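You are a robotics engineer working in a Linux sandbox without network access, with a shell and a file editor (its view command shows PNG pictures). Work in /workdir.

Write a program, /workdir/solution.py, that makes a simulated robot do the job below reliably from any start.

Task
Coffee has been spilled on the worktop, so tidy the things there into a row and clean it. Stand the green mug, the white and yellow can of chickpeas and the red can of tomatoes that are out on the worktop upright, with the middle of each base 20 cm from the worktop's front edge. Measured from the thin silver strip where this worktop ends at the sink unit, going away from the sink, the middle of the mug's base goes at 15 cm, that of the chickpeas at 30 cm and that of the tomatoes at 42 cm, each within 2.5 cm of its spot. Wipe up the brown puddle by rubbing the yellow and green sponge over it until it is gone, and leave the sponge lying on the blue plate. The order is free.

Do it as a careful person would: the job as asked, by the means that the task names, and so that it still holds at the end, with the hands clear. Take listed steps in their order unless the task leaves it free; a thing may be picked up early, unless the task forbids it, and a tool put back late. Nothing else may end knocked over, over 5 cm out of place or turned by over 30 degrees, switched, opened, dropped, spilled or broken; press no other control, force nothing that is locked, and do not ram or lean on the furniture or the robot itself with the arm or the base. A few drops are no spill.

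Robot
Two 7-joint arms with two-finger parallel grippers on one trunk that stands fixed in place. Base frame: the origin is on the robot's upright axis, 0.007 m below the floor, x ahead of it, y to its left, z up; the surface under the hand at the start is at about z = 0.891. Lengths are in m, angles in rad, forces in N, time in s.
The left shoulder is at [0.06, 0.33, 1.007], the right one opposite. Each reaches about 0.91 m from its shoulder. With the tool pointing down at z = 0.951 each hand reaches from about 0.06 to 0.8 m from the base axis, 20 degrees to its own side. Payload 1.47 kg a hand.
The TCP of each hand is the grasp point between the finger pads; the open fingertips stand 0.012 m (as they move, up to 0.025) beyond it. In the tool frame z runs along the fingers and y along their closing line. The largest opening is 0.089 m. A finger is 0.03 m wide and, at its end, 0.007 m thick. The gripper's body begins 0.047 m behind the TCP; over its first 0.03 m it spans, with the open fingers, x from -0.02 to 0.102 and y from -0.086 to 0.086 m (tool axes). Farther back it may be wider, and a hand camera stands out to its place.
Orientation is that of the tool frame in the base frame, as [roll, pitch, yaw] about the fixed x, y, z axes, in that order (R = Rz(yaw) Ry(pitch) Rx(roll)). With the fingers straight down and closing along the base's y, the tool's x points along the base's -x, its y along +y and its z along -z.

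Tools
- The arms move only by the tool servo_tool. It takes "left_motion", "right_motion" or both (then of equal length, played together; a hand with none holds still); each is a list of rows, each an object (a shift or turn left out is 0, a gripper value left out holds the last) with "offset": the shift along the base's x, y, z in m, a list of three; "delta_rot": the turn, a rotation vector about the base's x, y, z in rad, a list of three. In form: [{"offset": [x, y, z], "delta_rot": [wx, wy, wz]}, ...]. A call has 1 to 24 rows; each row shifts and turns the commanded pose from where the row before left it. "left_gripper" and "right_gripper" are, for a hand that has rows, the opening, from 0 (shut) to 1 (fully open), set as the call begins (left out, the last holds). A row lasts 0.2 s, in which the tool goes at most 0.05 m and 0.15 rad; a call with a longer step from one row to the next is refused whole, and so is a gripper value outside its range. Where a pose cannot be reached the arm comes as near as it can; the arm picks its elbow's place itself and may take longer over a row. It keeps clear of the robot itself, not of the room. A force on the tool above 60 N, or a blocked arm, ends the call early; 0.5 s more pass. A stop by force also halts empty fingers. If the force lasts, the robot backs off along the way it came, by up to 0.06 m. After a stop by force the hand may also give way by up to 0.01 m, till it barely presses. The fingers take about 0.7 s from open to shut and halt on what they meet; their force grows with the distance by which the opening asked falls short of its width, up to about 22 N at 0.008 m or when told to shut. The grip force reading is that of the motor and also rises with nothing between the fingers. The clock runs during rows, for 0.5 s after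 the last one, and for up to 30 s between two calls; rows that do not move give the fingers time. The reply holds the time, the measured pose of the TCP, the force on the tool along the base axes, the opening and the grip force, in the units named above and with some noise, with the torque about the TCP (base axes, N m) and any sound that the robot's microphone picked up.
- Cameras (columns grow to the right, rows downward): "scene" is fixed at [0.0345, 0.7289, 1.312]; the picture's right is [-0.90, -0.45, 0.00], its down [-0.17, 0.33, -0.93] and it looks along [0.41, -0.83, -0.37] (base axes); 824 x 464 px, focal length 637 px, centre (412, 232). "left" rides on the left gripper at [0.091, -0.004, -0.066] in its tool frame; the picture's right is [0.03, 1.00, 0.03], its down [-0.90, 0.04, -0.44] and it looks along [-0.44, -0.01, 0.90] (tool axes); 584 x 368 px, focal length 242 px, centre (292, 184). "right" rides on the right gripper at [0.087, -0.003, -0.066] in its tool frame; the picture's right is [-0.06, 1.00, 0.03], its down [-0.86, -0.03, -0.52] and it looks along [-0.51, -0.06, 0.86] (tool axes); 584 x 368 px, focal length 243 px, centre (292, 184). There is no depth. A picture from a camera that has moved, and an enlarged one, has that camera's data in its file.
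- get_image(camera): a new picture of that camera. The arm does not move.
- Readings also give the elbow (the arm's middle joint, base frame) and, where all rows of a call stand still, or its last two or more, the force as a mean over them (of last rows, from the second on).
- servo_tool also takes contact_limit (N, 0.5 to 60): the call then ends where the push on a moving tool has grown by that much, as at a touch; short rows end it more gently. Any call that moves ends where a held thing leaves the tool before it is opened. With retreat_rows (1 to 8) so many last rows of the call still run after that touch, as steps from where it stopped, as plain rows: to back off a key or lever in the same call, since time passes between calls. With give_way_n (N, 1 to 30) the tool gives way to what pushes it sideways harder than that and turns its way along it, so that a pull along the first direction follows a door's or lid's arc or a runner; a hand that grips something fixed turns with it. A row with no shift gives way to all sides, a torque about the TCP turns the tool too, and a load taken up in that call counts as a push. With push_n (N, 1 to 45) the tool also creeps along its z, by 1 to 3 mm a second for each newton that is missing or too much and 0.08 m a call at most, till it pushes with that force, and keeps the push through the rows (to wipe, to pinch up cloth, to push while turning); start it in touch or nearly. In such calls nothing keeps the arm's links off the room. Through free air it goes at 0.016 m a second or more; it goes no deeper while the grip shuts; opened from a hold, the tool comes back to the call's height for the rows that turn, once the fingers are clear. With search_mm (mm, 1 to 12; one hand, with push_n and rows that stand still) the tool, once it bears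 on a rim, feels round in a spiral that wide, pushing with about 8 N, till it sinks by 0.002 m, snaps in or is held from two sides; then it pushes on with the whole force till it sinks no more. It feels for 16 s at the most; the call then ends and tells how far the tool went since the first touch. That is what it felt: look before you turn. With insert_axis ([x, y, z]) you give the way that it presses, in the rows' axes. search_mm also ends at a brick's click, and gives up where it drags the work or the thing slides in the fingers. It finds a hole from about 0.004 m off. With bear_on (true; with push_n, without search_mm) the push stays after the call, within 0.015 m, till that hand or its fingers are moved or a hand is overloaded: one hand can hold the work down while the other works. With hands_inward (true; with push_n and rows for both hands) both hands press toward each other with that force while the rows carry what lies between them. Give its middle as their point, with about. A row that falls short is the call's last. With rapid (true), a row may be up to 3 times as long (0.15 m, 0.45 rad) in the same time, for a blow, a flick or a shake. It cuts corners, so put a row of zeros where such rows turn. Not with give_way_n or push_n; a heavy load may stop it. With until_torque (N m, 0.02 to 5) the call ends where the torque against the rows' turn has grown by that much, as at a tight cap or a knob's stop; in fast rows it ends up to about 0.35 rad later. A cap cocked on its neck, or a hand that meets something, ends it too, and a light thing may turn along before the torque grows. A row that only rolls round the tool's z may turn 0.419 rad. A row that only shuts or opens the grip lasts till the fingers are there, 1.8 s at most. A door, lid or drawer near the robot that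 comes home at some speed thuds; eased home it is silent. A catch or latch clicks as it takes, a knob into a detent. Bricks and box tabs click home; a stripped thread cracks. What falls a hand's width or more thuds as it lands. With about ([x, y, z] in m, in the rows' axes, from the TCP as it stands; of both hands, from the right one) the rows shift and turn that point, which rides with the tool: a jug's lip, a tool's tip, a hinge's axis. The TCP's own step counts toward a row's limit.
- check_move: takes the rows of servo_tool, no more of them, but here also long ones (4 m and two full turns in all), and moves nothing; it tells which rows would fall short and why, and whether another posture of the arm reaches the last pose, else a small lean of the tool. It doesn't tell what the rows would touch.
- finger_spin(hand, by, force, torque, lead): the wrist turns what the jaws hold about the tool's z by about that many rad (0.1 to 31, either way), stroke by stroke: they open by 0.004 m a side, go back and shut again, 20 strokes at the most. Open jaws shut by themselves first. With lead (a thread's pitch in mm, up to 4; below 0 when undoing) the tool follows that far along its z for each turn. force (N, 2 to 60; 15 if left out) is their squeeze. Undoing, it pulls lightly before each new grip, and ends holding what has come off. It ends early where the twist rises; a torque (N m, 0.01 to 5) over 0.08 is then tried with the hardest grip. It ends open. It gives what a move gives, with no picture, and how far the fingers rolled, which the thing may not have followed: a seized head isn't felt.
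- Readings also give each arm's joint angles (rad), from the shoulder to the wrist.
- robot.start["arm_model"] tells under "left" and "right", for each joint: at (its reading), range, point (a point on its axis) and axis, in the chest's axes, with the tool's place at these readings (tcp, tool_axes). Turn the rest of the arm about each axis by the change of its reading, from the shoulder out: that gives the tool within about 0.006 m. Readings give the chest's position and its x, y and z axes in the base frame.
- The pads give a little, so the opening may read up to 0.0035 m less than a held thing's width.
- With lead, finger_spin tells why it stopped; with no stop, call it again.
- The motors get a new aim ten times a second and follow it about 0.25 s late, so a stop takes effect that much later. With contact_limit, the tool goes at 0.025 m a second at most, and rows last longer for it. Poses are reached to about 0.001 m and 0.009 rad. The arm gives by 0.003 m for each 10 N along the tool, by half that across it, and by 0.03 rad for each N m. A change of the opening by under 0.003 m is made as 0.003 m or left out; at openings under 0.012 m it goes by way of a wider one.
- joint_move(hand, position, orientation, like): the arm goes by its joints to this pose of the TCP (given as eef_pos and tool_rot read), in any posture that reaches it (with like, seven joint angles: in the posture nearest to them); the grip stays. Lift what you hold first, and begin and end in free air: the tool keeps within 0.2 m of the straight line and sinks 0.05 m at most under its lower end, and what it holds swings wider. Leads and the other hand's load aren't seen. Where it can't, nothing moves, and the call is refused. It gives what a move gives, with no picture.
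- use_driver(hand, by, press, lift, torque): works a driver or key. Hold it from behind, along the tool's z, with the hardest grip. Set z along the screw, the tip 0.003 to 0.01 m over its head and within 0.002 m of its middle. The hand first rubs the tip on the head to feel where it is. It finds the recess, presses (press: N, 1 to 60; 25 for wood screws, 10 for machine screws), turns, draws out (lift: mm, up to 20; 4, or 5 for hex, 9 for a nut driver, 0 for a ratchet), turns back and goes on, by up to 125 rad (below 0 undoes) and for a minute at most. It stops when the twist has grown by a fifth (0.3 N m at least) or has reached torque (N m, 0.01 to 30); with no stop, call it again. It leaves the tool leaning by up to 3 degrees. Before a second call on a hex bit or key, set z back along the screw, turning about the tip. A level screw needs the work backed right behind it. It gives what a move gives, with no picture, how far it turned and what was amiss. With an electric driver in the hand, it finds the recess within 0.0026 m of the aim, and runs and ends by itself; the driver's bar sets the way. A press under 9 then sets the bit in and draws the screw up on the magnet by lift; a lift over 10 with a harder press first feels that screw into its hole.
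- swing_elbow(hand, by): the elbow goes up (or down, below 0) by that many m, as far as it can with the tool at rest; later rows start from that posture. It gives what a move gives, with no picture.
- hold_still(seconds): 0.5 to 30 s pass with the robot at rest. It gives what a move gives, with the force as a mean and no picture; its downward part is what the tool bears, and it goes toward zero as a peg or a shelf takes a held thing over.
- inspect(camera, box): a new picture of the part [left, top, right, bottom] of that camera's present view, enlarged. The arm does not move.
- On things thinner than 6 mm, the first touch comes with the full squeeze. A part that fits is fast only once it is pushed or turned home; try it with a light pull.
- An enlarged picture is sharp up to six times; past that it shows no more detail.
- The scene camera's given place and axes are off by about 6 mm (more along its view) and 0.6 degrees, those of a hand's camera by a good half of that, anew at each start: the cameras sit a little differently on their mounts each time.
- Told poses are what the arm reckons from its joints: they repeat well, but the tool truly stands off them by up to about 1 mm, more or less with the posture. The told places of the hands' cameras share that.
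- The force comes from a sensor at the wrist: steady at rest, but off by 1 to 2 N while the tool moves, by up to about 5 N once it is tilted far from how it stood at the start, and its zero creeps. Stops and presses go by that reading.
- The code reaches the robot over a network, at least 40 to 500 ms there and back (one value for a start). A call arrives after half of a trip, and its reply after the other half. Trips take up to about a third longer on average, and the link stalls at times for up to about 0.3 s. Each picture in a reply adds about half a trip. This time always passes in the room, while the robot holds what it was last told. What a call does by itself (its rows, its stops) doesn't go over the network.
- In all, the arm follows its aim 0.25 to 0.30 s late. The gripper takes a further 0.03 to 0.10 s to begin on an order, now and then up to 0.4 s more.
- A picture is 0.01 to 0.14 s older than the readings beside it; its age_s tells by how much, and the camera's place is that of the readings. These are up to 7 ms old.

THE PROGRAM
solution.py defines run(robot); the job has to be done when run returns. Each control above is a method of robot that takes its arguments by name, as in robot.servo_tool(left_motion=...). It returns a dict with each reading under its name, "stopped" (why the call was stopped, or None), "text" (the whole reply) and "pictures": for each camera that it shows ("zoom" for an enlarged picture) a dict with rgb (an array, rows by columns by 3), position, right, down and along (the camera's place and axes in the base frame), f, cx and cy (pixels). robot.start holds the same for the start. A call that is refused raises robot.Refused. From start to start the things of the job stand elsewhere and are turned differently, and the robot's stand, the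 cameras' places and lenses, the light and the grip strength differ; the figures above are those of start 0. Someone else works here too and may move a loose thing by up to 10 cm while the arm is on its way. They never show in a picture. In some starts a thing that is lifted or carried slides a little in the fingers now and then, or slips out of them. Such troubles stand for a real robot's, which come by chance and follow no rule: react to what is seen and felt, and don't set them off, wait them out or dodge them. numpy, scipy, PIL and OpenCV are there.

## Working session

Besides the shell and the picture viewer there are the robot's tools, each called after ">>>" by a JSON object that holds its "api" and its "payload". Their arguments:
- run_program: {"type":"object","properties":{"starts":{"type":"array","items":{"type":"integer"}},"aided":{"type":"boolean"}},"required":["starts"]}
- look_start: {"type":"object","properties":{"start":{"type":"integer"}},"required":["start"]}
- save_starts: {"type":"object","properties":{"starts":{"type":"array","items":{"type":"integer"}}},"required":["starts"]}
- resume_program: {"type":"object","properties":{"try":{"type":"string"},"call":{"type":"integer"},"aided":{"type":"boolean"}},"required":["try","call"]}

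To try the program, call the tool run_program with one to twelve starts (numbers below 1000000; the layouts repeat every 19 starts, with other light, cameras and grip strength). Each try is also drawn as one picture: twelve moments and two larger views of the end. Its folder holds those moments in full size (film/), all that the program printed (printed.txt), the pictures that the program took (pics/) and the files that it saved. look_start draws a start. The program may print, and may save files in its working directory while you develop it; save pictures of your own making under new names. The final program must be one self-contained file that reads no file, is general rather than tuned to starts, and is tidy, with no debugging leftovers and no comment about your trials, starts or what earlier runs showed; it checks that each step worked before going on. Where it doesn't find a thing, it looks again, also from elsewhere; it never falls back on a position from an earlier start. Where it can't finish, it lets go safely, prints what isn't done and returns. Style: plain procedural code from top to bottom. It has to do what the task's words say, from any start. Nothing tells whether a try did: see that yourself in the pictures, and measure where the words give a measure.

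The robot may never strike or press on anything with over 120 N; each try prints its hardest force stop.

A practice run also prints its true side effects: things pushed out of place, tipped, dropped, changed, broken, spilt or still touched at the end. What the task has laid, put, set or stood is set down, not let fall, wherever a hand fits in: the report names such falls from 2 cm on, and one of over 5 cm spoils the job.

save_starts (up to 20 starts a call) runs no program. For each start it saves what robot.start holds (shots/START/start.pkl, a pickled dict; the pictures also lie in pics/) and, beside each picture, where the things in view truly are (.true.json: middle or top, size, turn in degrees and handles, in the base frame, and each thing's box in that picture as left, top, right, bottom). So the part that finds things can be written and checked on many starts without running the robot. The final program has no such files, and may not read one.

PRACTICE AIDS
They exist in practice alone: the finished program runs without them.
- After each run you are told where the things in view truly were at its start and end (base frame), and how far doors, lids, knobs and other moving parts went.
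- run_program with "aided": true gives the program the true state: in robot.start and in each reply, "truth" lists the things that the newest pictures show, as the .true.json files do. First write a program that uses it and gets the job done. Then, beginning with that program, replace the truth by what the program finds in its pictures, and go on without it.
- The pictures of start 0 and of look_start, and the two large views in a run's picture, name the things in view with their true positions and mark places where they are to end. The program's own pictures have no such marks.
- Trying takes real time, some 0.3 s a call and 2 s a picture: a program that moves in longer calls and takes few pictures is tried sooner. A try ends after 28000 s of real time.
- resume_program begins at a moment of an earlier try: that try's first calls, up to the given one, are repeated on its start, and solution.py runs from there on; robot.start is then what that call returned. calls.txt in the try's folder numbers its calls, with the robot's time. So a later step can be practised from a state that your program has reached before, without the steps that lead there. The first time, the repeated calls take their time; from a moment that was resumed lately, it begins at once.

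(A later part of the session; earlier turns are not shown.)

View /workdir/runs/002_start9/pics/000_scene.png

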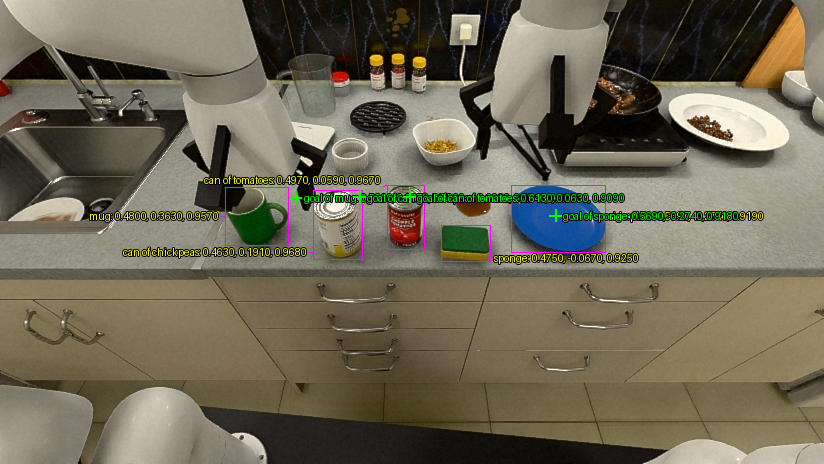

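```bash
cd /workdir && cat > solution.py <<'E'
import pickle, time
import numpy as np
from scipy.spatial.transform import Rotation as Rot

SH={'left':np.array([0.06,0.33]),'right':np.array([0.06,-0.33])}
S={}
def wrap(a): return (a+np.pi)%(2*np.pi)-np.pi
def axes(h): return Rot.from_euler('xyz',S[h+'_tool_rot'])
def heading(h):
    m=axes(h).as_matrix(); a=np.arctan2(m[0,1],-m[1,1])
    fa=np.array(S[h+'_eef_pos'])-S[h+'_elbow']
    g=np.arctan2(fa[1],fa[0])+S[h+'_joint angles'][6]*(1 if h=='left' else -1)
    return g+wrap(a-g)
def down(a,t=0): return Rot.from_euler('z',a)*Rot.from_euler('x',np.pi)*Rot.from_euler('y',t)
def tilt(h): return np.arcsin(axes(h).as_matrix()[2,0])
def go(robot,tg,**kw):
    n=1
    for h,(p,a,t) in tg.items():
        n=max(n,int(np.ceil(np.linalg.norm(np.array(p)-S[h+'_eef_pos'])/0.04)),int(np.ceil(np.hypot(a-heading(h),t-tilt(h))/0.14)))
    rows={}
    for h,(p,a,t) in tg.items():
        a0=heading(h);t0=tilt(h);R0=axes(h);d=(np.array(p)-S[h+'_eef_pos'])/n;rows[h]=[]
        for i in range(1,n+1):
            R1=down(a0+(a-a0)*i/n,t0+(t-t0)*i/n)
            rows[h].append({'offset':d.tolist(),'delta_rot':(R1*R0.inv()).as_rotvec().tolist()});R0=R1
    for i in range(0,n,24):
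        t0=time.time()
        r=robot.servo_tool(**{h+'_motion':rows[h][i:i+24] for h in rows},**kw)
        S.update(r)
    for h,(p,a,t) in tg.items():
        print(h,S['t'],'err',np.round(np.array(p)-S[h+'_eef_pos'],4),round(a-heading(h),3),round(t-tilt(h),3),S[h+'_joint angles'],S[h+'_elbow'],r['stopped'],list(r.get('pictures',{})))
    return r
def run(robot):
    S.update(robot.start)
    shots=[]
    def snap(h):
        r=robot.get_image(camera=h);shots.append((h,r))
    z=1.17
    r=go(robot,{'left':([0.38,0.22,z],np.pi,0),'right':([0.38,-0.22,z],np.pi,0)})
    print(r['text']); print(r.keys())
    snap('left');snap('right')
    go(robot,{'left':([0.45,0.25,z],1.5*np.pi,0),'right':([0.45,-0.25,z],0.5*np.pi,0)})
    snap('left');snap('right')
    go(robot,{'left':([0.52,0.3,z],2*np.pi,0),'right':([0.52,-0.1,z],0,0)})
    snap('left');snap('right')
    go(robot,{'left':([0.52,0.1,z],2*np.pi,0),'right':([0.52,-0.3,z],0,0)})
    snap('left');snap('right')
    r=robot.inspect(camera='left',box=[0,0,584,368]);shots.append(('zoom',r))
    print({k:(v if k!='rgb' else v.shape) for k,v in r['pictures']['zoom'].items()},r['text'])
    r=robot.inspect(camera='left',box=[146,92,438,276]);shots.append(('zoom',r))
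    print({k:(v if k!='rgb' else v.shape) for k,v in r['pictures']['zoom'].items()})
    snap('scene')
    print(shots[0][1]['text'],shots[0][1].keys())
    pickle.dump(shots,open('shots.pkl','wb'))
E
sed -i 's/,np.pi,0),'"'"'right'"'"'/,-np.pi,0),'"'"'right'"'"'/; s/1.5\*np.pi/-0.5*np.pi/; s/,2\*np.pi,0)/,0,0)/' solution.py; grep "go(robot" solution.py
```

```text
def go(robot,tg,**kw):
    r=go(robot,{'left':([0.38,0.22,z],-np.pi,0),'right':([0.38,-0.22,z],np.pi,0)})
    go(robot,{'left':([0.45,0.25,z],-0.5*np.pi,0),'right':([0.45,-0.25,z],0.5*np.pi,0)})
    go(robot,{'left':([0.52,0.3,z],0,0),'right':([0.52,-0.1,z],0,0)})
    go(robot,{'left':([0.52,0.1,z],0,0),'right':([0.52,-0.3,z],0,0)})
```

>>> {"api": "run_program", "payload": {"starts": [1], "aided": true}}

```text
start 1: the program ran to its end; ended at 11 s after 15 calls; force stops 0; side effects: sponge was laid on the spill, not wiped over it; picture: runs/003_start1/film.png
truly, at the start (base frame, m): mug middle [0.415, 0.298, 0.953], turned -90.0 degrees; worktop end top [0.504, 0.156, 0.906], turned -90.0 degrees; can of chickpeas middle [0.416, 0.166, 0.959], turned -83.0 degrees; can of tomatoes middle [0.427, 0.065, 0.958], turned -171.0 degrees; sponge middle [0.407, -0.114, 0.922]; side plate middle [0.469, -0.338, 0.915], turned -94.0 degrees; cheese bowl middle [0.713, -0.077, 0.938], turned -65.0 degrees; seasoning dish middle [0.682, 0.066, 0.928], turned -96.0 degrees
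truly, at the end (base frame, m): mug middle [0.415, 0.298, 0.953], turned -90.0 degrees; worktop end top [0.504, 0.156, 0.906], turned -90.0 degrees; can of chickpeas middle [0.416, 0.166, 0.959], turned -83.0 degrees; can of tomatoes middle [0.427, 0.065, 0.958], turned -171.0 degrees; sponge middle [0.407, -0.114, 0.922]; side plate middle [0.469, -0.338, 0.915], turned -94.0 degrees; seasoning dish middle [0.682, 0.066, 0.928], turned -96.0 degrees; cheese bowl middle [0.713, -0.077, 0.938], turned -65.0 degrees; tongs middle [0.786, -0.285, 0.92], turned 23.0 degrees; kitchen scale middle [0.768, 0.251, 0.914], turned -53.0 degrees; plus key middle [0.719, -0.58, 0.967], slid to -0.0 (shut 0.0, open 0.002); top drawer middle [0.611, 0.105, 0.78], slid to 0.0 (shut 0.0, open 0.475); heat key middle [0.719, -0.613, 0.967], slid to -0.0 (shut 0.0, open 0.002); top pan unit pan drawer middle [0.606, -0.495, 0.78], slid to 0.0 (shut 0.0, open 0.475); power key middle [0.719, -0.647, 0.967], slid to -0.0 (shut 0.0, open 0.002)
truly, parts that move: kitchen scale tare button slides from 0 (shut) to 2 (open) mm: -0 at the start, -0 to -0 on the way, -0 at the end; top drawer slides from 0 (shut) to 475 (open) mm: 0 at the start, 0 to 0 on the way, 0 at the end; minus key slides from 0 (shut) to 2 (open) mm: -0 at the start, -0 to -0 on the way, -0 at the end; plus key slides from 0 (shut) to 2 (open) mm: -0 at the start, -0 to -0 on the way, -0 at the end; heat key slides from 0 (shut) to 2 (open) mm: -0 at the start, -0 to -0 on the way, -0 at the end; top pan unit pan drawer slides from 0 (shut) to 475 (open) mm: 0 at the start, 0 to 0 on the way, 0 at the end; power key slides from 0 (shut) to 2 (open) mm: -0 at the start, -0 to -0 on the way, -0 at the end
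-2.498]
left_elbow: [0.048, 0.443, 1.2819]
right_eef_pos: [0.3804, -0.2202, 1.1692]
right_tool_rot: [3.14, 0.0, 3.141]
right_wrist_force: [-0.1, 0.1, -0.5]
right_ft_torque: [-0.01, -0.01, 0.0]
right_grip_width: 0.0888
right_grip_force: 0.0
right_joint angles: [0.935, -0.463, -0.417, 1.85, -0.182, 1.716, -2.611]
right_elbow: [0.0252, -0.4129, 1.2909]
left joints allow a turn about the tool's z of: [1.571, -6.283]
right joints allow a turn about the tool's z of: [6.109, -1.571]
chest position: [0.0001, -0.0, 1.007]
chest axes: [[1.0, 0.0, 0.0], [0.0, 1.0, 0.0], [0.0, 0.0, 1.0]]
dict_keys(['stopped', 'text', 't', 'left_eef_pos', 'left_tool_rot', 'left_wrist_force', 'left_ft_torque', 'left_grip_width', 'left_grip_force', 'left_joint angles', 'left_elbow', 'right_eef_pos', 'right_tool_rot', 'right_wrist_force', 'right_ft_torque', 'right_grip_width', 'right_grip_force', 'right_joint angles', 'right_elbow', "left joints allow a turn about the tool's z of", "right joints allow a turn about the tool's z of", 'chest position', 'chest axes', 'truth', 'pictures'])
left 4.5 err [ 0.0006  0.0001 -0.0003] 0.0 0.005 [0.853, -0.253, -0.529, 1.676, -0.131, 1.688, -1.246] [0.0609, 0.37, 1.302] None []
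right 4.5 err [ 0.0001 -0.0006 -0.0007] -0.0 -0.002 [0.625, -0.225, -0.351, 1.672, -0.073, 1.684, -1.295] [0.057, -0.355, 1.3041] None []
left 7.9 err [-0.0004 -0.0004 -0.0001] -0.002 -0.003 [0.623, 0.003, -0.559, 1.452, -0.003, 1.682, 0.066] [0.113, 0.3261, 1.3] None []
right 7.9 err [ 0.0009 -0.0003  0.0005] -0.002 0.004 [0.644, 0.222, -0.223, 1.183, 0.049, 1.747, 0.431] [0.158, -0.271, 1.2821] None []
left 9.9 err [ 0.0001 -0.0001 -0.0001] 0.0 -0.002 [0.855, 0.236, -0.496, 1.185, 0.115, 1.744, 0.391] [0.1529, 0.2609, 1.2813] None []
right 9.9 err [ 0.0001 -0.0001 -0.0002] 0.0 0.0 [0.429, 0.005, -0.367, 1.449, 0.002, 1.689, 0.063] [0.1139, -0.3261, 1.2998] None []
{'position': array([0.6087, 0.1   , 1.2354]), 'right': array([ 0.0578, -0.9978,  0.0348]), 'down': array([-0.8869, -0.0353,  0.4605]), 'along': array([-0.4583, -0.0574, -0.8869]), 'f': 244.0, 'cx': 292.0, 'cy': 184.0, 'age_s': 0.03, 'rgb': (368, 584, 3)} 1.00 times; it has an f, cx and cy of its own
{'position': array([0.6088, 0.1003, 1.2354]), 'right': array([ 0.0588, -0.9976,  0.0347]), 'down': array([-0.8867, -0.0362,  0.461 ]), 'along': array([-0.4587, -0.0579, -0.8867]), 'f': 487.9, 'cx': 292.0, 'cy': 184.0, 'age_s': 0.05, 'rgb': (368, 584, 3)}
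taken dict_keys(['stopped', 'text', 'taken', 'truth', 'pictures'])
```

```bash
cd /workdir; ls -R runs/003_start1; cat runs/003_start1/calls.txt | cut -c1-150; cat > dev/grid.py <<'E'
import sys,cv2,numpy as np
def grid(ims,cols,name,size=None,labels=None):
    if size: ims=[cv2.resize(i,size,interpolation=cv2.INTER_AREA) for i in ims]
    ims=[np.ascontiguousarray(i) for i in ims]
    if labels:
        for i,l in zip(ims,labels): cv2.putText(i,str(l),(4,16),0,0.5,(0,0,0),3); cv2.putText(i,str(l),(4,16),0,0.5,(0,255,255),1)
    while len(ims)%cols: ims.append(np.zeros_like(ims[0]))
    cv2.imwrite(name,np.vstack([np.hstack(ims[i:i+cols]) for i in range(0,len(ims),cols)]))
if __name__=='__main__':
    w=int(sys.argv[2])
    grid([cv2.imread(f) for f in sys.argv[3:]],int(sys.argv[1]),'dev/g.png',(w,w*368//584),[f.split('/')[-1] for f in sys.argv[3:]])
E
python3 dev/grid.py 3 584 $(ls runs/003_start1/pics/*.png | grep -v /000_)
```

```text
runs/003_start1:
calls.txt
film
film.png
pics
printed.txt
shots.pkl
solution.py

runs/003_start1/film:
00_0s.png
01_0s.png
02_8s.png
03_8s.png
04_8s.png
05_8s.png
06_10s.png
07_10s.png
08_10s.png
09_10s.png
10_11s.png
11_11s.png

runs/003_start1/pics:
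000_left.json
000_left.png
000_right.json
000_right.png
000_scene.json
000_scene.png
002_left.json
002_left.png
003_right.json
003_right.png
005_left.json
005_left.png
006_right.json
006_right.png
009_left.json
009_left.png
010_right.json
010_right.png
012_left.json
012_left.png
013_right.json
013_right.png
014_zoom.json
014_zoom.png
015_zoom.json
015_zoom.png
016_scene.json
016_scene.png
1 1.2 s servo_tool
2 1.3 s get_image
3 1.4 s get_image
4 4.5 s servo_tool
5 4.6 s get_image
6 4.7 s get_image
7 7.9 s servo_tool
8 8.0 s get_image
9 8.1 s get_image
10 9.9 s servo_tool
11 10.0 s get_image
12 10.1 s get_image
13 10.2 s inspect
14 10.3 s inspect
15 10.5 s get_image
```

View /workdir/dev/g.png

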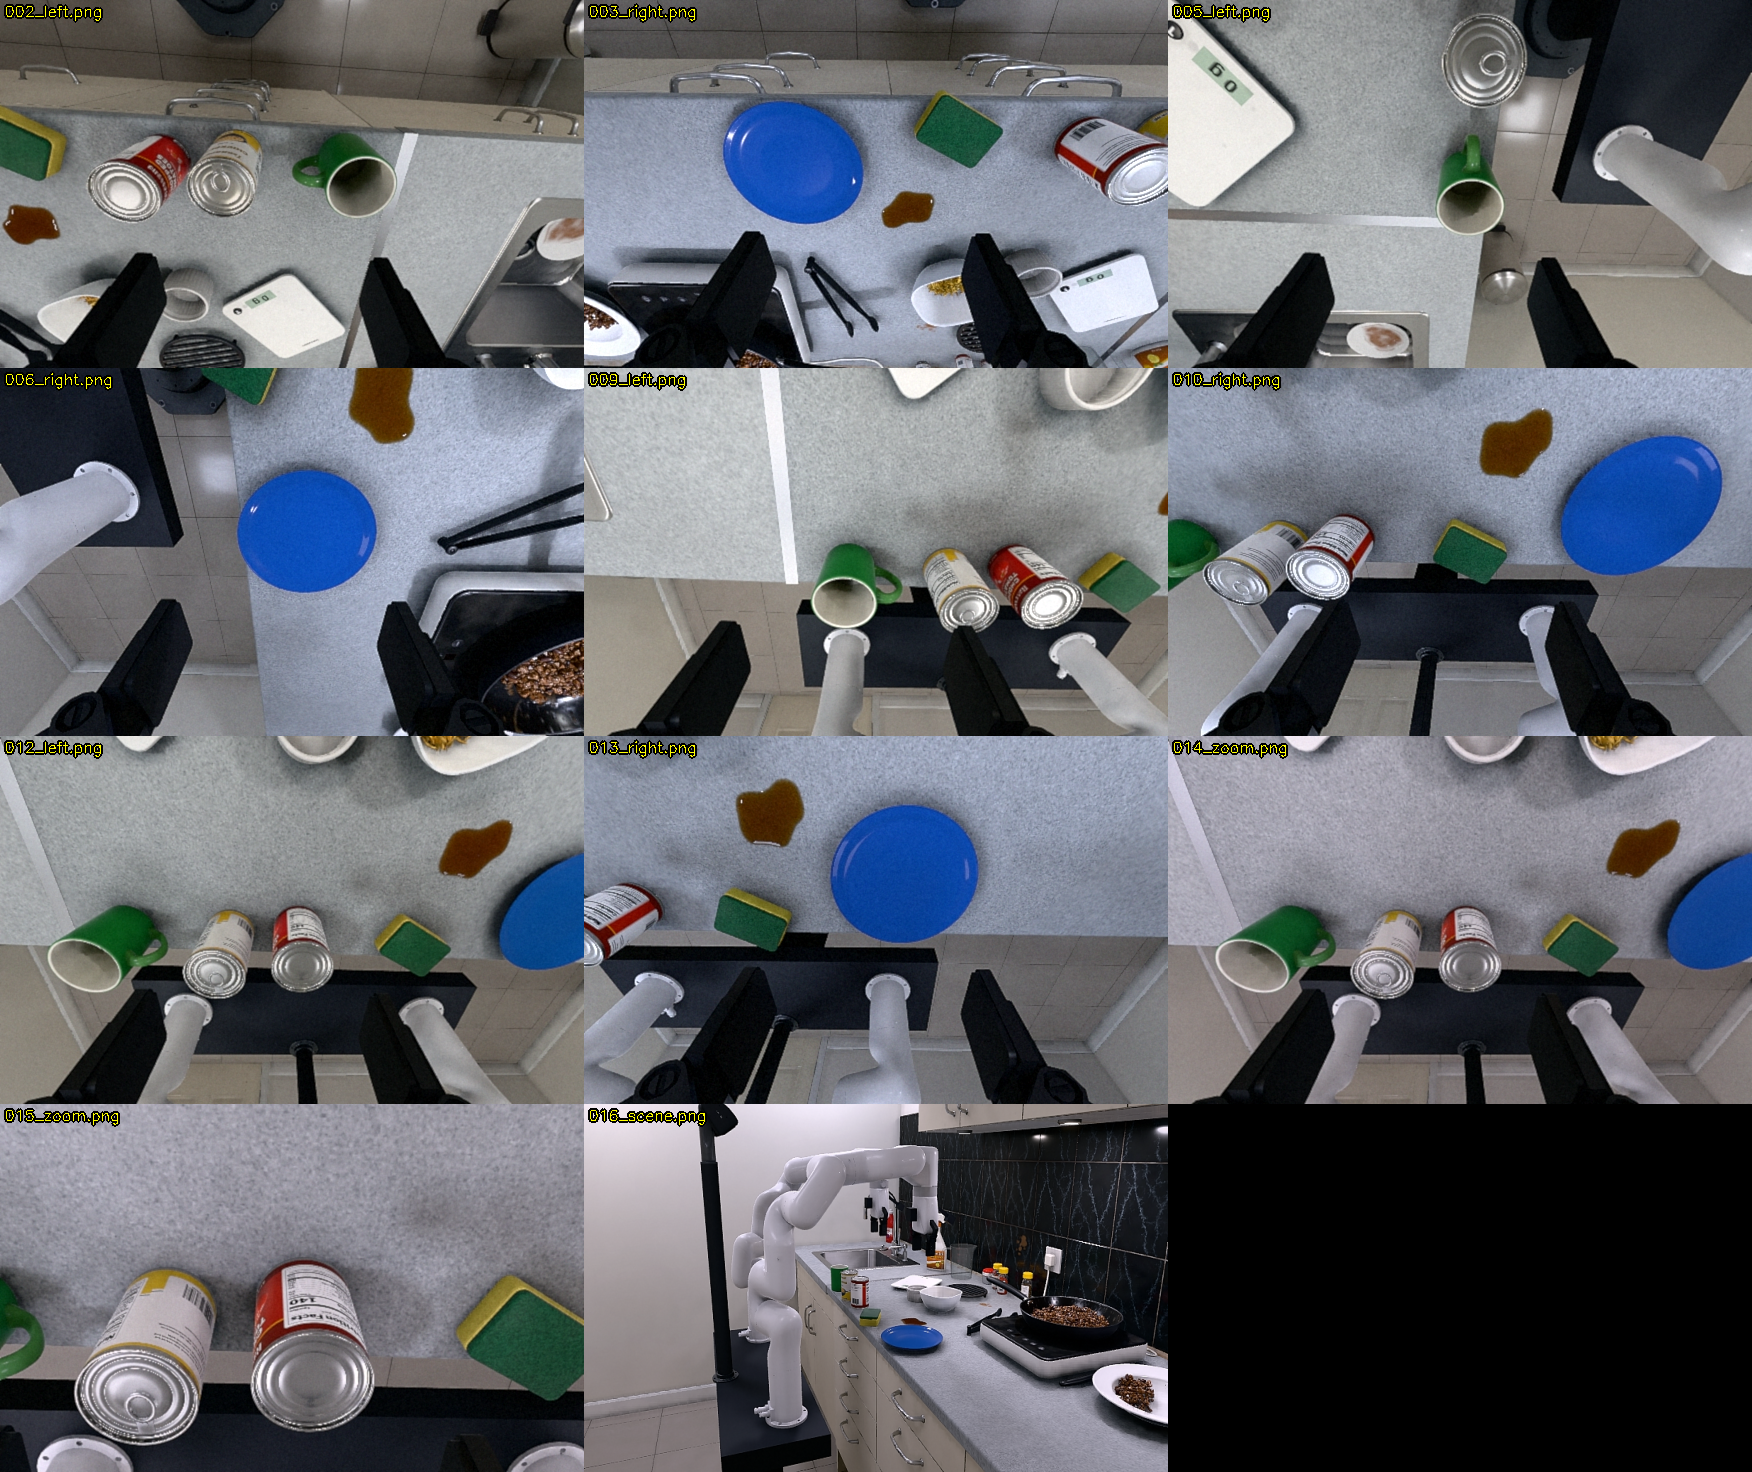

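```bash
cd /workdir && python3 - <<'E'
import pickle,numpy as np,cv2,sys
sys.path.insert(0,'dev')
from grid import grid
sh=pickle.load(open('runs/003_start1/shots.pkl','rb'))
def proj(p,X):
    d=X-p['position'];z=d@p['along'];return np.stack([p['cx']+p['f']*(d@p['right'])/z,p['cy']+p['f']*(d@p['down'])/z],-1)
print(type(sh[0][1]['truth']), str(sh[0][1]['truth'])[:300])
ims=[]
for i in (0,2,4):
    p=sh[i][1]['pictures']['left'];im=p['rgb'][:,:,::-1].copy()
    a=np.linspace(0,6.28,30)
    for c,r,z in (([.415,.298],.039,1.001),([.416,.166],.035,1.013)):
        for q in proj(p,np.c_[c[0]+r*np.cos(a),c[1]+r*np.sin(a),z+0*a]): cv2.circle(im,tuple(q.astype(int)),1,(255,0,255),-1)
    for t in np.linspace(0,.4,21):
        for X in ([.374+t,.406,.906],[.374,.406-t,.906]): cv2.circle(im,tuple(proj(p,np.array(X)).astype(int)),1,(0,0,255),-1)
    ims.append(im)
grid(ims,3,'dev/g.png')
p=sh[-1][1]['pictures']['scene'];print({k:v for k,v in p.items() if k!='rgb'})
for uv in ((468,33),(640,30)):
    d=p['along']+p['right']*(uv[0]-412)/p['f']+p['down']*(uv[1]-232)/p['f']
    for x in (.55,.62,.7): print(uv,p['position']+d*(x-p['position'][0])/d[0])
E
```

```text
<class 'list'> [{'name': 'mug', 'centre': [0.415, 0.298, 0.953], 'size': [0.116, 0.078, 0.095], 'yaw': -90.0, 'tilt': 0, 'foot_top_z': [0.905, 1.0], 'handles': [[0.415, 0.245, 0.961]]}, {'name': 'worktop end', 'top': [0.504, 0.156, 0.906], 'size': [0.46, 0.22], 'yaw': -90.0}, {'name': 'can of chickpeas', 'centre':
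{'position': array([-0.115 , -1.5865,  1.4228]), 'right': array([ 0.9362, -0.3515,  0.    ]), 'down': array([-0.0889, -0.2367, -0.9675]), 'along': array([ 0.3401,  0.9058, -0.2528]), 'f': 637.4, 'cx': 412.0, 'cy': 232.0, 'age_s': 0.069}
(468, 33) [ 0.55       -0.18469124  1.49557681]
(468, 33) [ 0.62       -0.03713242  1.50323753]
(468, 33) [0.7        0.13150623 1.51199263]
(640, 30) [ 0.55       -0.77781861  1.47369276]
(640, 30) [ 0.62       -0.69269426  1.4790499 ]
(640, 30) [ 0.7        -0.59540928  1.48517234]
```

View /workdir/dev/g.png

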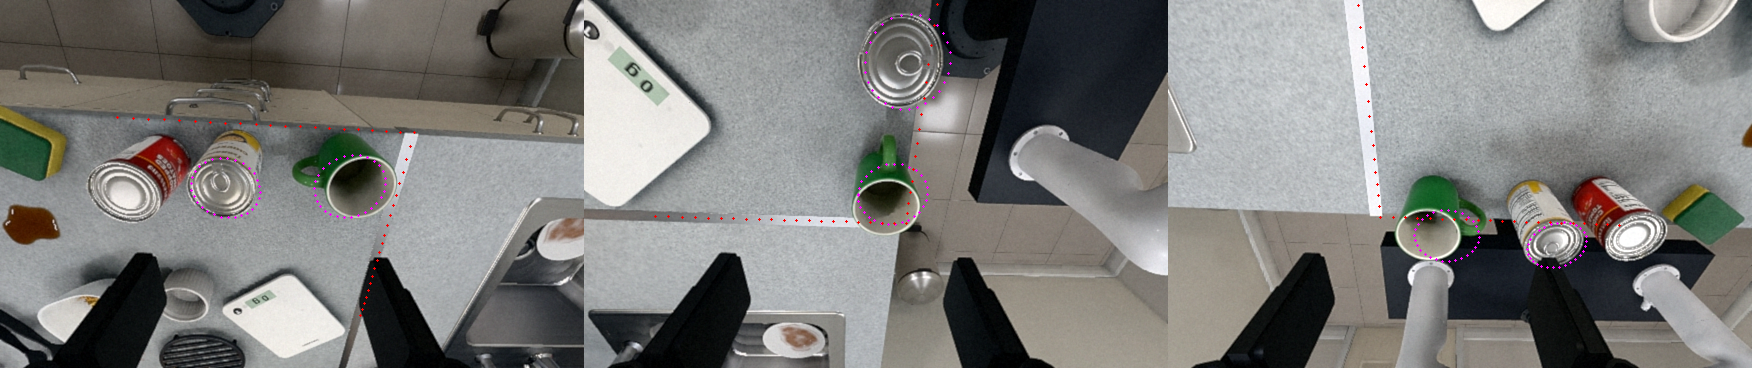

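```bash
cd /workdir && cat > solution.py <<'E'
import pickle, time
import numpy as np, cv2
from scipy.spatial.transform import Rotation as Rot

SH={'left':np.array([0.06,0.33]),'right':np.array([0.06,-0.33])}
SIDE={'left':1,'right':-1}
S={};T={};shots=[]
def wrap(a): return (a+np.pi)%(2*np.pi)-np.pi
def axes(h): return Rot.from_euler('xyz',S[h+'_tool_rot'])
def heading(h):
    m=axes(h).as_matrix(); a=np.arctan2(m[0,1],-m[1,1])
    fa=np.array(S[h+'_eef_pos'])-S[h+'_elbow']
    g=np.arctan2(fa[1],fa[0])+S[h+'_joint angles'][6]*SIDE[h]
    return g+wrap(a-g)
def down(a,t=0): return Rot.from_euler('z',a)*Rot.from_euler('x',np.pi)*Rot.from_euler('y',t)
def tilt(h): return np.arcsin(axes(h).as_matrix()[2,0])
def note(r):
    S.update(r)
    for t in r.get('truth',[]): T[t['name']]=t
    return r
def rep(h,tag): print(tag,h,S['t'],S[h+'_eef_pos'],round(heading(h),2),'F',S[h+'_wrist_force'],S[h+'_ft_torque'],'w',S[h+'_grip_width'],S[h+'_grip_force'],S['stopped'])
def go(robot,tg,step=0.04,**kw):
    n=1
    for h,(p,a,t) in tg.items():
        n=max(n,int(np.ceil(np.linalg.norm(np.array(p)-S[h+'_eef_pos'])/step)),int(np.ceil(np.hypot(a-heading(h),t-tilt(h))/0.14)))
    rows={}
    for h,(p,a,t) in tg.items():
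        a0=heading(h);t0=tilt(h);R0=axes(h);d=(np.array(p)-S[h+'_eef_pos'])/n;rows[h]=[]
        for i in range(1,n+1):
            R1=down(a0+(a-a0)*i/n,t0+(t-t0)*i/n)
            rows[h].append({'offset':d.tolist(),'delta_rot':(R1*R0.inv()).as_rotvec().tolist()});R0=R1
    for i in range(0,n,24):
        r=note(robot.servo_tool(**{h+'_motion':rows[h][i:i+24] for h in rows},**kw))
        if r['stopped']: break
    for h,(p,a,t) in tg.items():
        e=np.array(p)-S[h+'_eef_pos']
        if np.linalg.norm(e)>0.002: print('  ERR',h,np.round(e,4),r['stopped'])
    return r
def grip(robot,h,g):
    note(robot.servo_tool(**{h+'_motion':[{}],h+'_gripper':g}));rep(h,'grip')
def run(robot):
    note(robot.start)
    def snap(h,tag):
        r=note(robot.get_image(camera=h));shots.append(dict(hand=h,tag=tag,pic=r['pictures'][h],truth=r.get('truth'),pos=S[h+'_eef_pos'],rot=S[h+'_tool_rot'],w=S[h+'_grip_width']));return r['pictures'][h]
    z=1.16
    sg={h:np.sign(heading(h)) for h in SH}
    for l,r,a in (((.40,.28),(.40,-.08),1),((.40,.10),(.40,-.28),1),((.48,.14),(.48,-.22),.5),((.50,.12),(.50,-.26),0),((.50,.30),(.50,-.08),0)):
        go(robot,{'left':([*l,z],sg['left']*a*np.pi,0),'right':([*r,z],sg['right']*a*np.pi,0)})
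        snap('left','survey');snap('right','survey')
    z0=T['mug']['foot_top_z'][0]
    yaw=np.radians(T['mug']['yaw']);u=np.array([np.cos(yaw),np.sin(yaw)]);v=np.array([-u[1],u[0]])
    if 'worktop end' in T:
        W=T['worktop end'];s=W['size'][0]/.46;O=np.array(W['top'][:2])-s*(.25*u+.13*v)
    else:
        s=T['mug']['size'][2]/.095;O=np.array(T['top drawer']['centre'][:2])-s*(.301*u+.237*v)
    p=shots[7]['pic'];im=p['rgb'].astype(float)
    m=((im[...,0]>1.25*im[...,1])&(im[...,1]>1.6*im[...,2])&(im[...,0]<3*im[...,1])).astype(np.uint8)
    n,lab,st,ce=cv2.connectedComponentsWithStats(m);k=1+np.argmax(st[1:,4])
    d=p['along']+p['right']*(ce[k][0]-292)/p['f']+p['down']*(ce[k][1]-184)/p['f'];pud=(p['position']+d*(z0-p['position'][2])/d[2])[:2]
    print('puddle',pud,(pud-O)@u,(pud-O)@v)
    def where(n):
        c=np.array(T[n]['centre'][:2])
        if n=='mug':
            d=c-T[n]['handles'][0][:2];c=c+d/np.linalg.norm(d)*0.019
        return c
    def park(h): go(robot,{h:([.36,SIDE[h]*.42,1.12],heading(h),0)})
    for n,uu in (('mug',.15),('can of chickpeas',.30),('can of tomatoes',.42)):
        g=O+uu*u+.2*v;c=where(n)
        h=min(SH,key=lambda h:max(np.linalg.norm(g-SH[h]),np.linalg.norm(c-SH[h])))
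        park('left' if h=='right' else 'right')
        top=T[n]['foot_top_z'][1]
        a=yaw+np.pi if n=='mug' else yaw
        go(robot,{h:([*c,z0+.17],a,0)});snap(h,'above '+n)
        if np.linalg.norm(where(n)-c)>0.003: print('MOVED',n,where(n)-c)
        c=where(n)
        go(robot,{h:([*c,z0+.15],a,0)})
        go(robot,{h:([*c,top+.022],a,0)});snap(h,'near '+n)
        go(robot,{h:([*c,top-.03],a,0)},0.005,contact_limit=5);rep(h,'down')
        grip(robot,h,0)
        go(robot,{h:([*c,top-.015],a,0)},0.005);rep(h,'lift');snap(h,'held '+n)
        go(robot,{h:([*g,top-.015],a,0)},0.012);rep(h,'carried')
        go(robot,{h:([*g,top-.036],a,0)},0.002,contact_limit=3);rep(h,'set')
        grip(robot,h,1)
        go(robot,{h:([*S[h+'_eef_pos'][:2],z0+.17],a,0)},0.015);snap(h,'placed '+n)
        print(n,'off',where(n)-g)
    park('left');h='right'
    def sponge():
        k=np.array(T['sponge']['corners'])[:,:2];e=max((k[1]-k[0],k[2]-k[1]),key=np.linalg.norm)
        a=np.arctan2(e[1],e[0]);return where('sponge'),(a+2.2)%np.pi-2.2
    c,a=sponge()
    go(robot,{h:([*c,z0+.17],a,0)});snap(h,'above sponge')
    c,a=sponge()
    go(robot,{h:([*c,z0+.08],a,0)});snap(h,'near sponge')
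    go(robot,{h:([*c,z0+.028],a,0)},0.005,contact_limit=4);rep(h,'down')
    grip(robot,h,0.045/0.089)
    go(robot,{h:([*c,z0+.06],a,0)},0.01);rep(h,'lift');snap(h,'held sponge')
    a=yaw+np.pi/2
    go(robot,{h:([*pud,z0+.06],a,0)},0.02);snap(h,'over puddle')
    go(robot,{h:([*pud,z0+.02],a,0)},0.003,contact_limit=3);rep(h,'touch')
    for k in range(3):
        pts=[0.02*(np.cos(t)*u+np.sin(t)*v) for t in np.linspace(0,4*np.pi,21)]
        pts=np.array([[0,0]]+pts+[[0,0]])
        r=note(robot.servo_tool(right_motion=[{'offset':[*d,0]} for d in np.diff(pts,axis=0).tolist()],push_n=6));rep(h,'rub')
        if k==0: print(r['text'][:200],[k for k in r if k not in robot.start])
        go(robot,{h:([*pud,z0+.15],a,0)},0.02);snap(h,'rubbed')
        if k<2:
            go(robot,{h:([*pud,z0+.04],a,0)},0.02)
            go(robot,{h:([*pud,z0+.02],a,0)},0.003,contact_limit=3);rep(h,'touch')
    c=where('side plate')
    go(robot,{h:([*c,z0+.15],a,0)},0.02);snap(h,'above plate')
    c=where('side plate')
    go(robot,{h:([*c,z0+.06],a,0)},0.02)
    go(robot,{h:([*c,z0+.02],a,0)},0.003,contact_limit=2.5);rep(h,'touch')
    grip(robot,h,1)
    go(robot,{h:([*c,z0+.2],a,0)},0.02);snap(h,'laid')
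    go(robot,{'left':([.42,.22,z],heading('left'),0),'right':([.5,-.2,z],0,0)})
    go(robot,{'left':([.55,.2,z-.02],0,0)})
    snap('left','end');snap('right','end')
    pickle.dump(dict(shots=shots,O=O,yaw=yaw,z0=z0),open('shots.pkl','wb'))
E
```

```text
(no output)
```

>>> {"api": "run_program", "payload": {"starts": [0,1], "aided": true}}

```text
start 0: the program ran to its end; ended at 151 s after 96 calls; force stops 0; side effects: none; picture: runs/004_start0/film.png
truly, at the start (base frame, m): mug middle [0.421, 0.241, 0.937], turned -94.0 degrees; worktop end top [0.486, 0.074, 0.891], turned -94.0 degrees; can of chickpeas middle [0.397, 0.108, 0.944], turned -23.0 degrees; can of tomatoes middle [0.424, -0.063, 0.944], turned 36.0 degrees; sponge middle [0.374, -0.188, 0.907]; side plate middle [0.398, -0.432, 0.9], turned -45.0 degrees; kitchen scale tare button middle [0.675, 0.086, 0.909], slid to -0.0 (shut 0.0, open 0.002); seasoning dish middle [0.664, -0.068, 0.913], turned -99.0 degrees; cheese bowl middle [0.743, -0.227, 0.923], turned -73.0 degrees; tongs middle [0.751, -0.359, 0.905], turned 0.0 degrees; top drawer middle [0.587, 0.017, 0.767], slid to 0.0 (shut 0.0, open 0.466); kitchen scale middle [0.751, 0.152, 0.899], turned -82.0 degrees
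truly, at the end (base frame, m): mug middle [0.563, 0.146, 0.937], turned -94.0 degrees; worktop end top [0.486, 0.074, 0.891], turned -94.0 degrees; can of chickpeas middle [0.555, 0.015, 0.944], turned -23.0 degrees; can of tomatoes middle [0.546, -0.105, 0.944], turned 36.0 degrees; sponge middle [0.399, -0.432, 0.913]; side plate middle [0.398, -0.432, 0.9], turned -45.0 degrees; kitchen scale tare button middle [0.675, 0.086, 0.909], slid to -0.0 (shut 0.0, open 0.002); kitchen scale middle [0.751, 0.152, 0.899], turned -82.0 degrees; seasoning dish middle [0.664, -0.068, 0.913], turned -99.0 degrees; cheese bowl middle [0.743, -0.227, 0.923], turned -73.0 degrees; tongs middle [0.751, -0.359, 0.905], turned 0.0 degrees; top drawer middle [0.587, 0.017, 0.767], slid to 0.0 (shut 0.0, open 0.466); trivet middle [0.822, -0.036, 0.9], turned -113.0 degrees
truly, parts that move: kitchen scale tare button slides from 0 (shut) to 2 (open) mm: -0 at the start, -0 to -0 on the way, -0 at the end; top drawer slides from 0 (shut) to 466 (open) mm: 0 at the start, 0 to 0 on the way, 0 at the end; minus key slides from 0 (shut) to 1 (open) mm: -0 at the start, -0 to -0 on the way, -0 at the end; top pan unit pan drawer slides from 0 (shut) to 466 (open) mm: 0 at the start, 0 to 0 on the way, 0 at the end; second drawer slides from 0 (shut) to 466 (open) mm: 0 at the start, 0 to 0 on the way, 0 at the end; middle pan unit pan drawer slides from 0 (shut) to 466 (open) mm: 0 at the start, 0 to 0 on the way, 0 at the end
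e row's line, as far along as the tool got
touch right 104.0 [0.5141, -0.2396, 0.9227] -0.07 F [-0.2, 0.2, 1.2] [0.01, 0.01, 0.0] w 0.0471 6.2 stopped in row 12 (right hand): the force on the tool changed by as much as was asked; the commanded pose now lies on the row's line, as far along as the tool got
rub right 109.2 [0.5145, -0.2425, 0.9179] -0.08 F [-1.2, -2.6, 5.9] [-0.11, 0.05, -0.01] w 0.0475 7.9 None
t: 109.2
left_eef_pos: [0.3597, 0.4196, 1.1201]
left_tool_rot: [-3.14, 0.002, -1.642]
left_wrist_force: [0.1, 0.0, -0.1]
left_ft_torque: [0.03, 0.04, -0.01]
left_grip_width: 0.0889
left_grip_force: 0. ["right joints allow a turn about the tool's z of"]
  ERR right [ 0.0006 -0.0035  0.0028] None
  ERR right [-0.0004  0.0003 -0.0112] stopped in row 6 (right hand): the force on the tool changed by as much as was asked; the commanded pose now lies on the row's line, as far along as the tool got
touch right 115.0 [0.5139, -0.2407, 0.9222] -0.07 F [-0.2, 0.1, 1.0] [-0.01, 0.01, 0.0] w 0.0471 6.8 stopped in row 6 (right hand): the force on the tool changed by as much as was asked; the commanded pose now lies on the row's line, as far along as the tool got
rub right 120.1 [0.5145, -0.2434, 0.9174] -0.07 F [-1.1, -2.8, 6.2] [-0.1, 0.0, 0.0] w 0.0471 7.1 None
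  ERR right [ 0.0007 -0.0021  0.0027] None
  ERR right [-0.0005 -0.0002 -0.011 ] stopped in row 6 (right hand): the force on the tool changed by as much as was asked; the commanded pose now lies on the row's line, as far along as the tool got
touch right 126.1 [0.514, -0.2402, 0.922] -0.07 F [-0.4, 0.4, 1.1] [-0.05, -0.01, 0.01] w 0.0471 7.9 stopped in row 6 (right hand): the force on the tool changed by as much as was asked; the commanded pose now lies on the row's line, as far along as the tool got
rub right 131.2 [0.5144, -0.243, 0.9171] -0.07 F [-1.3, -2.9, 6.2] [-0.11, 0.02, -0.02] w 0.0475 7.1 None
  ERR right [ 0.0006 -0.0028  0.0034] None
  ERR right [-0.0005 -0.0001 -0.0173] stopped in row 10 (right hand): the force on the tool changed by as much as was asked; the commanded pose now lies on the row's line, as far along as the tool got
touch right 141.0 [0.3985, -0.4319, 0.9283] -0.07 F [-0.1, 0.1, 0.6] [0.0, -0.01, 0.01] w 0.0471 7.0 stopped in row 10 (right hand): the force on the tool changed by as much as was asked; the commanded pose now lies on the row's line, as far along as the tool got
grip right 142.3 [0.3986, -0.4321, 0.9276] -0.07 F [0.1, 0.3, -0.1] [-0.03, 0.01, 0.0] w 0.0885 0.1 None

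start 1: the program ran to its end; ended at 146 s after 96 calls; force stops 0; side effects: none; picture: runs/004_start1/film.png
truly, at the start (base frame, m): mug middle [0.415, 0.298, 0.953], turned -90.0 degrees; worktop end top [0.504, 0.156, 0.906], turned -90.0 degrees; can of chickpeas middle [0.416, 0.166, 0.959], turned -83.0 degrees; can of tomatoes middle [0.427, 0.065, 0.958], turned -171.0 degrees; sponge middle [0.407, -0.114, 0.922]; side plate middle [0.469, -0.338, 0.915], turned -94.0 degrees; cheese bowl middle [0.713, -0.077, 0.938], turned -65.0 degrees; seasoning dish middle [0.682, 0.066, 0.928], turned -96.0 degrees
truly, at the end (base frame, m): mug middle [0.573, 0.238, 0.953], turned -90.0 degrees; worktop end top [0.504, 0.156, 0.906], turned -90.0 degrees; can of chickpeas middle [0.574, 0.105, 0.959], turned -83.0 degrees; can of tomatoes middle [0.575, -0.014, 0.958], turned -171.0 degrees; sponge middle [0.47, -0.338, 0.928]; side plate middle [0.469, -0.338, 0.915], turned -94.0 degrees; seasoning dish middle [0.682, 0.066, 0.928], turned -96.0 degrees; kitchen scale middle [0.768, 0.251, 0.914], turned -53.0 degrees; cheese bowl middle [0.713, -0.077, 0.938], turned -65.0 degrees; top drawer middle [0.611, 0.105, 0.78], slid to 0.0 (shut 0.0, open 0.475); tongs middle [0.786, -0.285, 0.92], turned 23.0 degrees; trivet middle [0.914, 0.069, 0.915], turned -76.0 degrees
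truly, parts that move: kitchen scale tare button slides from 0 (shut) to 2 (open) mm: -0 at the start, -0 to -0 on the way, -0 at the end; top drawer slides from 0 (shut) to 475 (open) mm: 0 at the start, 0 to 0 on the way, 0 at the end; minus key slides from 0 (shut) to 2 (open) mm: -0 at the start, -0 to -0 on the way, -0 at the end; plus key slides from 0 (shut) to 2 (open) mm: -0 at the start, -0 to -0 on the way, -0 at the end; top pan unit pan drawer slides from 0 (shut) to 475 (open) mm: 0 at the start, 0 to 0 on the way, 0 at the end; heat key slides from 0 (shut) to 2 (open) mm: -0 at the start, -0 to -0 on the way, -0 at the end; second drawer slides from 0 (shut) to 475 (open) mm: 0 at the start, 0 to 0 on the way, 0 at the end; power key slides from 0 (shut) to 2 (open) mm: -0 at the start, -0 to -0 on the way, -0 at the end
e row's line, as far along as the tool got
touch right 100.4 [0.5553, -0.1685, 0.9376] 0.0 F [-0.4, 0.1, 0.8] [0.01, 0.0, -0.01] w 0.0476 7.6 stopped in row 12 (right hand): the force on the tool changed by as much as was asked; the commanded pose now lies on the row's line, as far along as the tool got
rub right 105.4 [0.5564, -0.1722, 0.9329] -0.01 F [-1.4, -3.3, 5.3] [-0.02, -0.06, 0.0] w 0.0479 8.2 None
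t: 105.4
left_eef_pos: [0.3594, 0.4204, 1.1202]
left_tool_rot: [3.14, -0.002, -1.571]
left_wrist_force: [-0.1, 0.1, 0.1]
left_ft_torque: [-0.02, -0.02, 0.0]
left_grip_width: 0.0888
left_grip_force: 0. ["right joints allow a turn about the tool's z of"]
  ERR right [ 0.0018 -0.0037  0.004 ] None
  ERR right [-0.0006 -0.0003 -0.0119] stopped in row 5 (right hand): the force on the tool changed by as much as was asked; the commanded pose now lies on the row's line, as far along as the tool got
touch right 111.1 [0.5559, -0.1679, 0.9369] -0.0 F [-0.6, 0.2, 0.8] [-0.04, -0.02, 0.0] w 0.0476 7.2 stopped in row 5 (right hand): the force on the tool changed by as much as was asked; the commanded pose now lies on the row's line, as far along as the tool got
rub right 116.1 [0.5566, -0.1715, 0.9324] -0.0 F [-0.7, -3.3, 6.3] [-0.04, 0.03, 0.0] w 0.0479 8.1 None
  ERR right [ 0.0008 -0.0035  0.0031] None
  ERR right [-0.0006 -0.001  -0.0115] stopped in row 6 (right hand): the force on the tool changed by as much as was asked; the commanded pose now lies on the row's line, as far along as the tool got
touch right 122.6 [0.5559, -0.1672, 0.9365] -0.0 F [-0.4, 0.2, 1.5] [0.01, -0.02, 0.0] w 0.0476 6.9 stopped in row 6 (right hand): the force on the tool changed by as much as was asked; the commanded pose now lies on the row's line, as far along as the tool got
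rub right 127.6 [0.5568, -0.1712, 0.9324] -0.01 F [-0.9, -2.9, 5.7] [-0.07, -0.01, 0.0] w 0.0476 7.8 None
  ERR right [ 0.0009 -0.002   0.0045] None
  ERR right [ 0.0001 -0.0004 -0.0186] stopped in row 10 (right hand): the force on the tool changed by as much as was asked; the commanded pose now lies on the row's line, as far along as the tool got
touch right 137.4 [0.4689, -0.3376, 0.9436] -0.0 F [-0.2, 0.2, 0.9] [-0.02, 0.0, -0.01] w 0.0476 7.1 stopped in row 10 (right hand): the force on the tool changed by as much as was asked; the commanded pose now lies on the row's line, as far along as the tool got
grip right 138.6 [0.4687, -0.3377, 0.9431] -0.0 F [-0.2, 0.1, -0.2] [-0.02, -0.03, 0.01] w 0.0888 0.0 None
```

```bash
cd /workdir; head -32 runs/004_start0/printed.txt | cut -c1-150; python3 dev/grid.py 5 360 $(ls runs/004_start0/pics/*.png | grep -v /000_ | tail -n +11)
```

```text
  ERR right [0.002  0.0004 0.0009] None
puddle [ 0.51350504 -0.24041613] 0.5573837477606567 0.17710972820462423
down left 24.6 [0.4227, 0.2599, 0.9529] 1.5 F [0.0, 0.3, -0.3] [-0.02, 0.0, 0.0] w 0.0889 0.0 None
grip left 26.4 [0.4224, 0.26, 0.9526] 1.5 F [0.1, 0.3, -0.1] [-0.05, 0.01, 0.0] w 0.0756 21.3 None
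lift left 27.9 [0.4225, 0.2604, 0.9691] 1.5 F [0.0, 0.1, -3.4] [0.01, 0.0, -0.01] w 0.0752 21.9 None
carried left 31.7 [0.5656, 0.1634, 0.9696] 1.51 F [0.0, 0.2, -2.9] [0.01, 0.0, -0.01] w 0.0752 22.7 None
  ERR left [ 0.0003 -0.0004 -0.0048] stopped in row 11 (left hand): the force on the tool changed by as much as was asked; the commanded pose now lies
set left 34.6 [0.5645, 0.1648, 0.9528] 1.5 F [0.1, -0.2, -2.0] [0.07, 0.0, -0.01] w 0.0752 21.5 stopped in row 11 (left hand): the force on the tool c
grip left 35.6 [0.5646, 0.1648, 0.9529] 1.5 F [-0.1, 0.4, -0.1] [-0.04, 0.0, -0.01] w 0.0889 0.1 None
mug off [-0.00029997  0.00056553]
down left 49.2 [0.3971, 0.1083, 0.9669] -1.64 F [-0.2, 0.2, 0.2] [-0.02, -0.02, -0.01] w 0.0889 0.0 None
grip left 51.0 [0.3968, 0.1082, 0.9673] -1.63 F [0.2, 0.2, 0.5] [-0.07, 0.24, -0.01] w 0.0794 21.9 None
lift left 52.3 [0.3974, 0.108, 0.9821] -1.64 F [0.1, 0.1, -5.6] [-0.01, 0.01, -0.02] w 0.0794 22.5 None
carried left 56.3 [0.5536, 0.015, 0.9802] -1.64 F [0.1, -0.1, -5.7] [0.02, 0.01, -0.02] w 0.0794 21.5 None
  ERR left [-0.001  -0.0004 -0.0062] stopped in row 10 (left hand): the force on the tool changed by as much as was asked; the commanded pose now lies
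set left 59.0 [0.5553, 0.0151, 0.9672] -1.64 F [0.1, -0.3, -4.6] [0.01, 0.01, 0.0] w 0.0794 22.1 stopped in row 10 (left hand): the force on the tool 
grip left 60.1 [0.5549, 0.0148, 0.9674] -1.64 F [0.0, -0.2, -0.1] [0.03, 0.0, 0.0] w 0.0889 0.1 None
can of chickpeas off [0.00070627 0.0002561 ]
  ERR left [ 0.0019 -0.0009  0.0008] None
down right 74.6 [0.4234, -0.0631, 0.9665] -1.64 F [0.3, 0.3, -0.2] [-0.05, 0.05, 0.0] w 0.0889 0.1 None
grip right 76.4 [0.4236, -0.0631, 0.967] -1.64 F [0.7, 0.3, -0.2] [-0.02, 0.11, 0.0] w 0.0718 22.1 None
lift right 77.8 [0.424, -0.0631, 0.9817] -1.64 F [0.3, 0.5, -4.4] [-0.07, 0.05, 0.0] w 0.0718 21.6 None
carried right 80.9 [0.5463, -0.1053, 0.982] -1.64 F [0.1, 0.3, -4.1] [-0.04, -0.01, 0.0] w 0.0718 22.0 None
  ERR right [-0.0005 -0.0002 -0.0064] stopped in row 10 (right hand): the force on the tool changed by as much as was asked; the commanded pose now li
set right 83.6 [0.5464, -0.1048, 0.9674] -1.64 F [0.2, 0.5, -2.7] [-0.08, 0.05, -0.01] w 0.0718 21.7 stopped in row 10 (right hand): the force on the 
grip right 84.7 [0.5465, -0.1047, 0.9676] -1.64 F [-0.1, 0.3, -0.1] [-0.05, -0.01, -0.01] w 0.0889 0.0 None
can of tomatoes off [ 7.70438340e-05 -3.62130041e-05]
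down right 95.6 [0.3729, -0.1884, 0.9193] 0.13 F [0.2, 0.2, 0.0] [-0.03, 0.02, 0.01] w 0.0889 0.0 None
grip right 96.8 [0.3739, -0.1879, 0.9211] 0.13 F [-0.7, 0.2, 3.1] [-0.05, 0.03, 0.0] w 0.0471 7.6 None
  ERR right [0.0013 0.0003 0.0019] None
lift right 98.1 [0.3727, -0.1883, 0.9491] 0.12 F [0.2, 0.2, -0.3] [-0.02, 0.03, 0.0] w 0.0467 6.1 None
  ERR right [-0.0006 -0.0008 -0.0117] stopped in row 12 (right hand): the force on the tool changed by as much as was asked; the commanded pose now li
```

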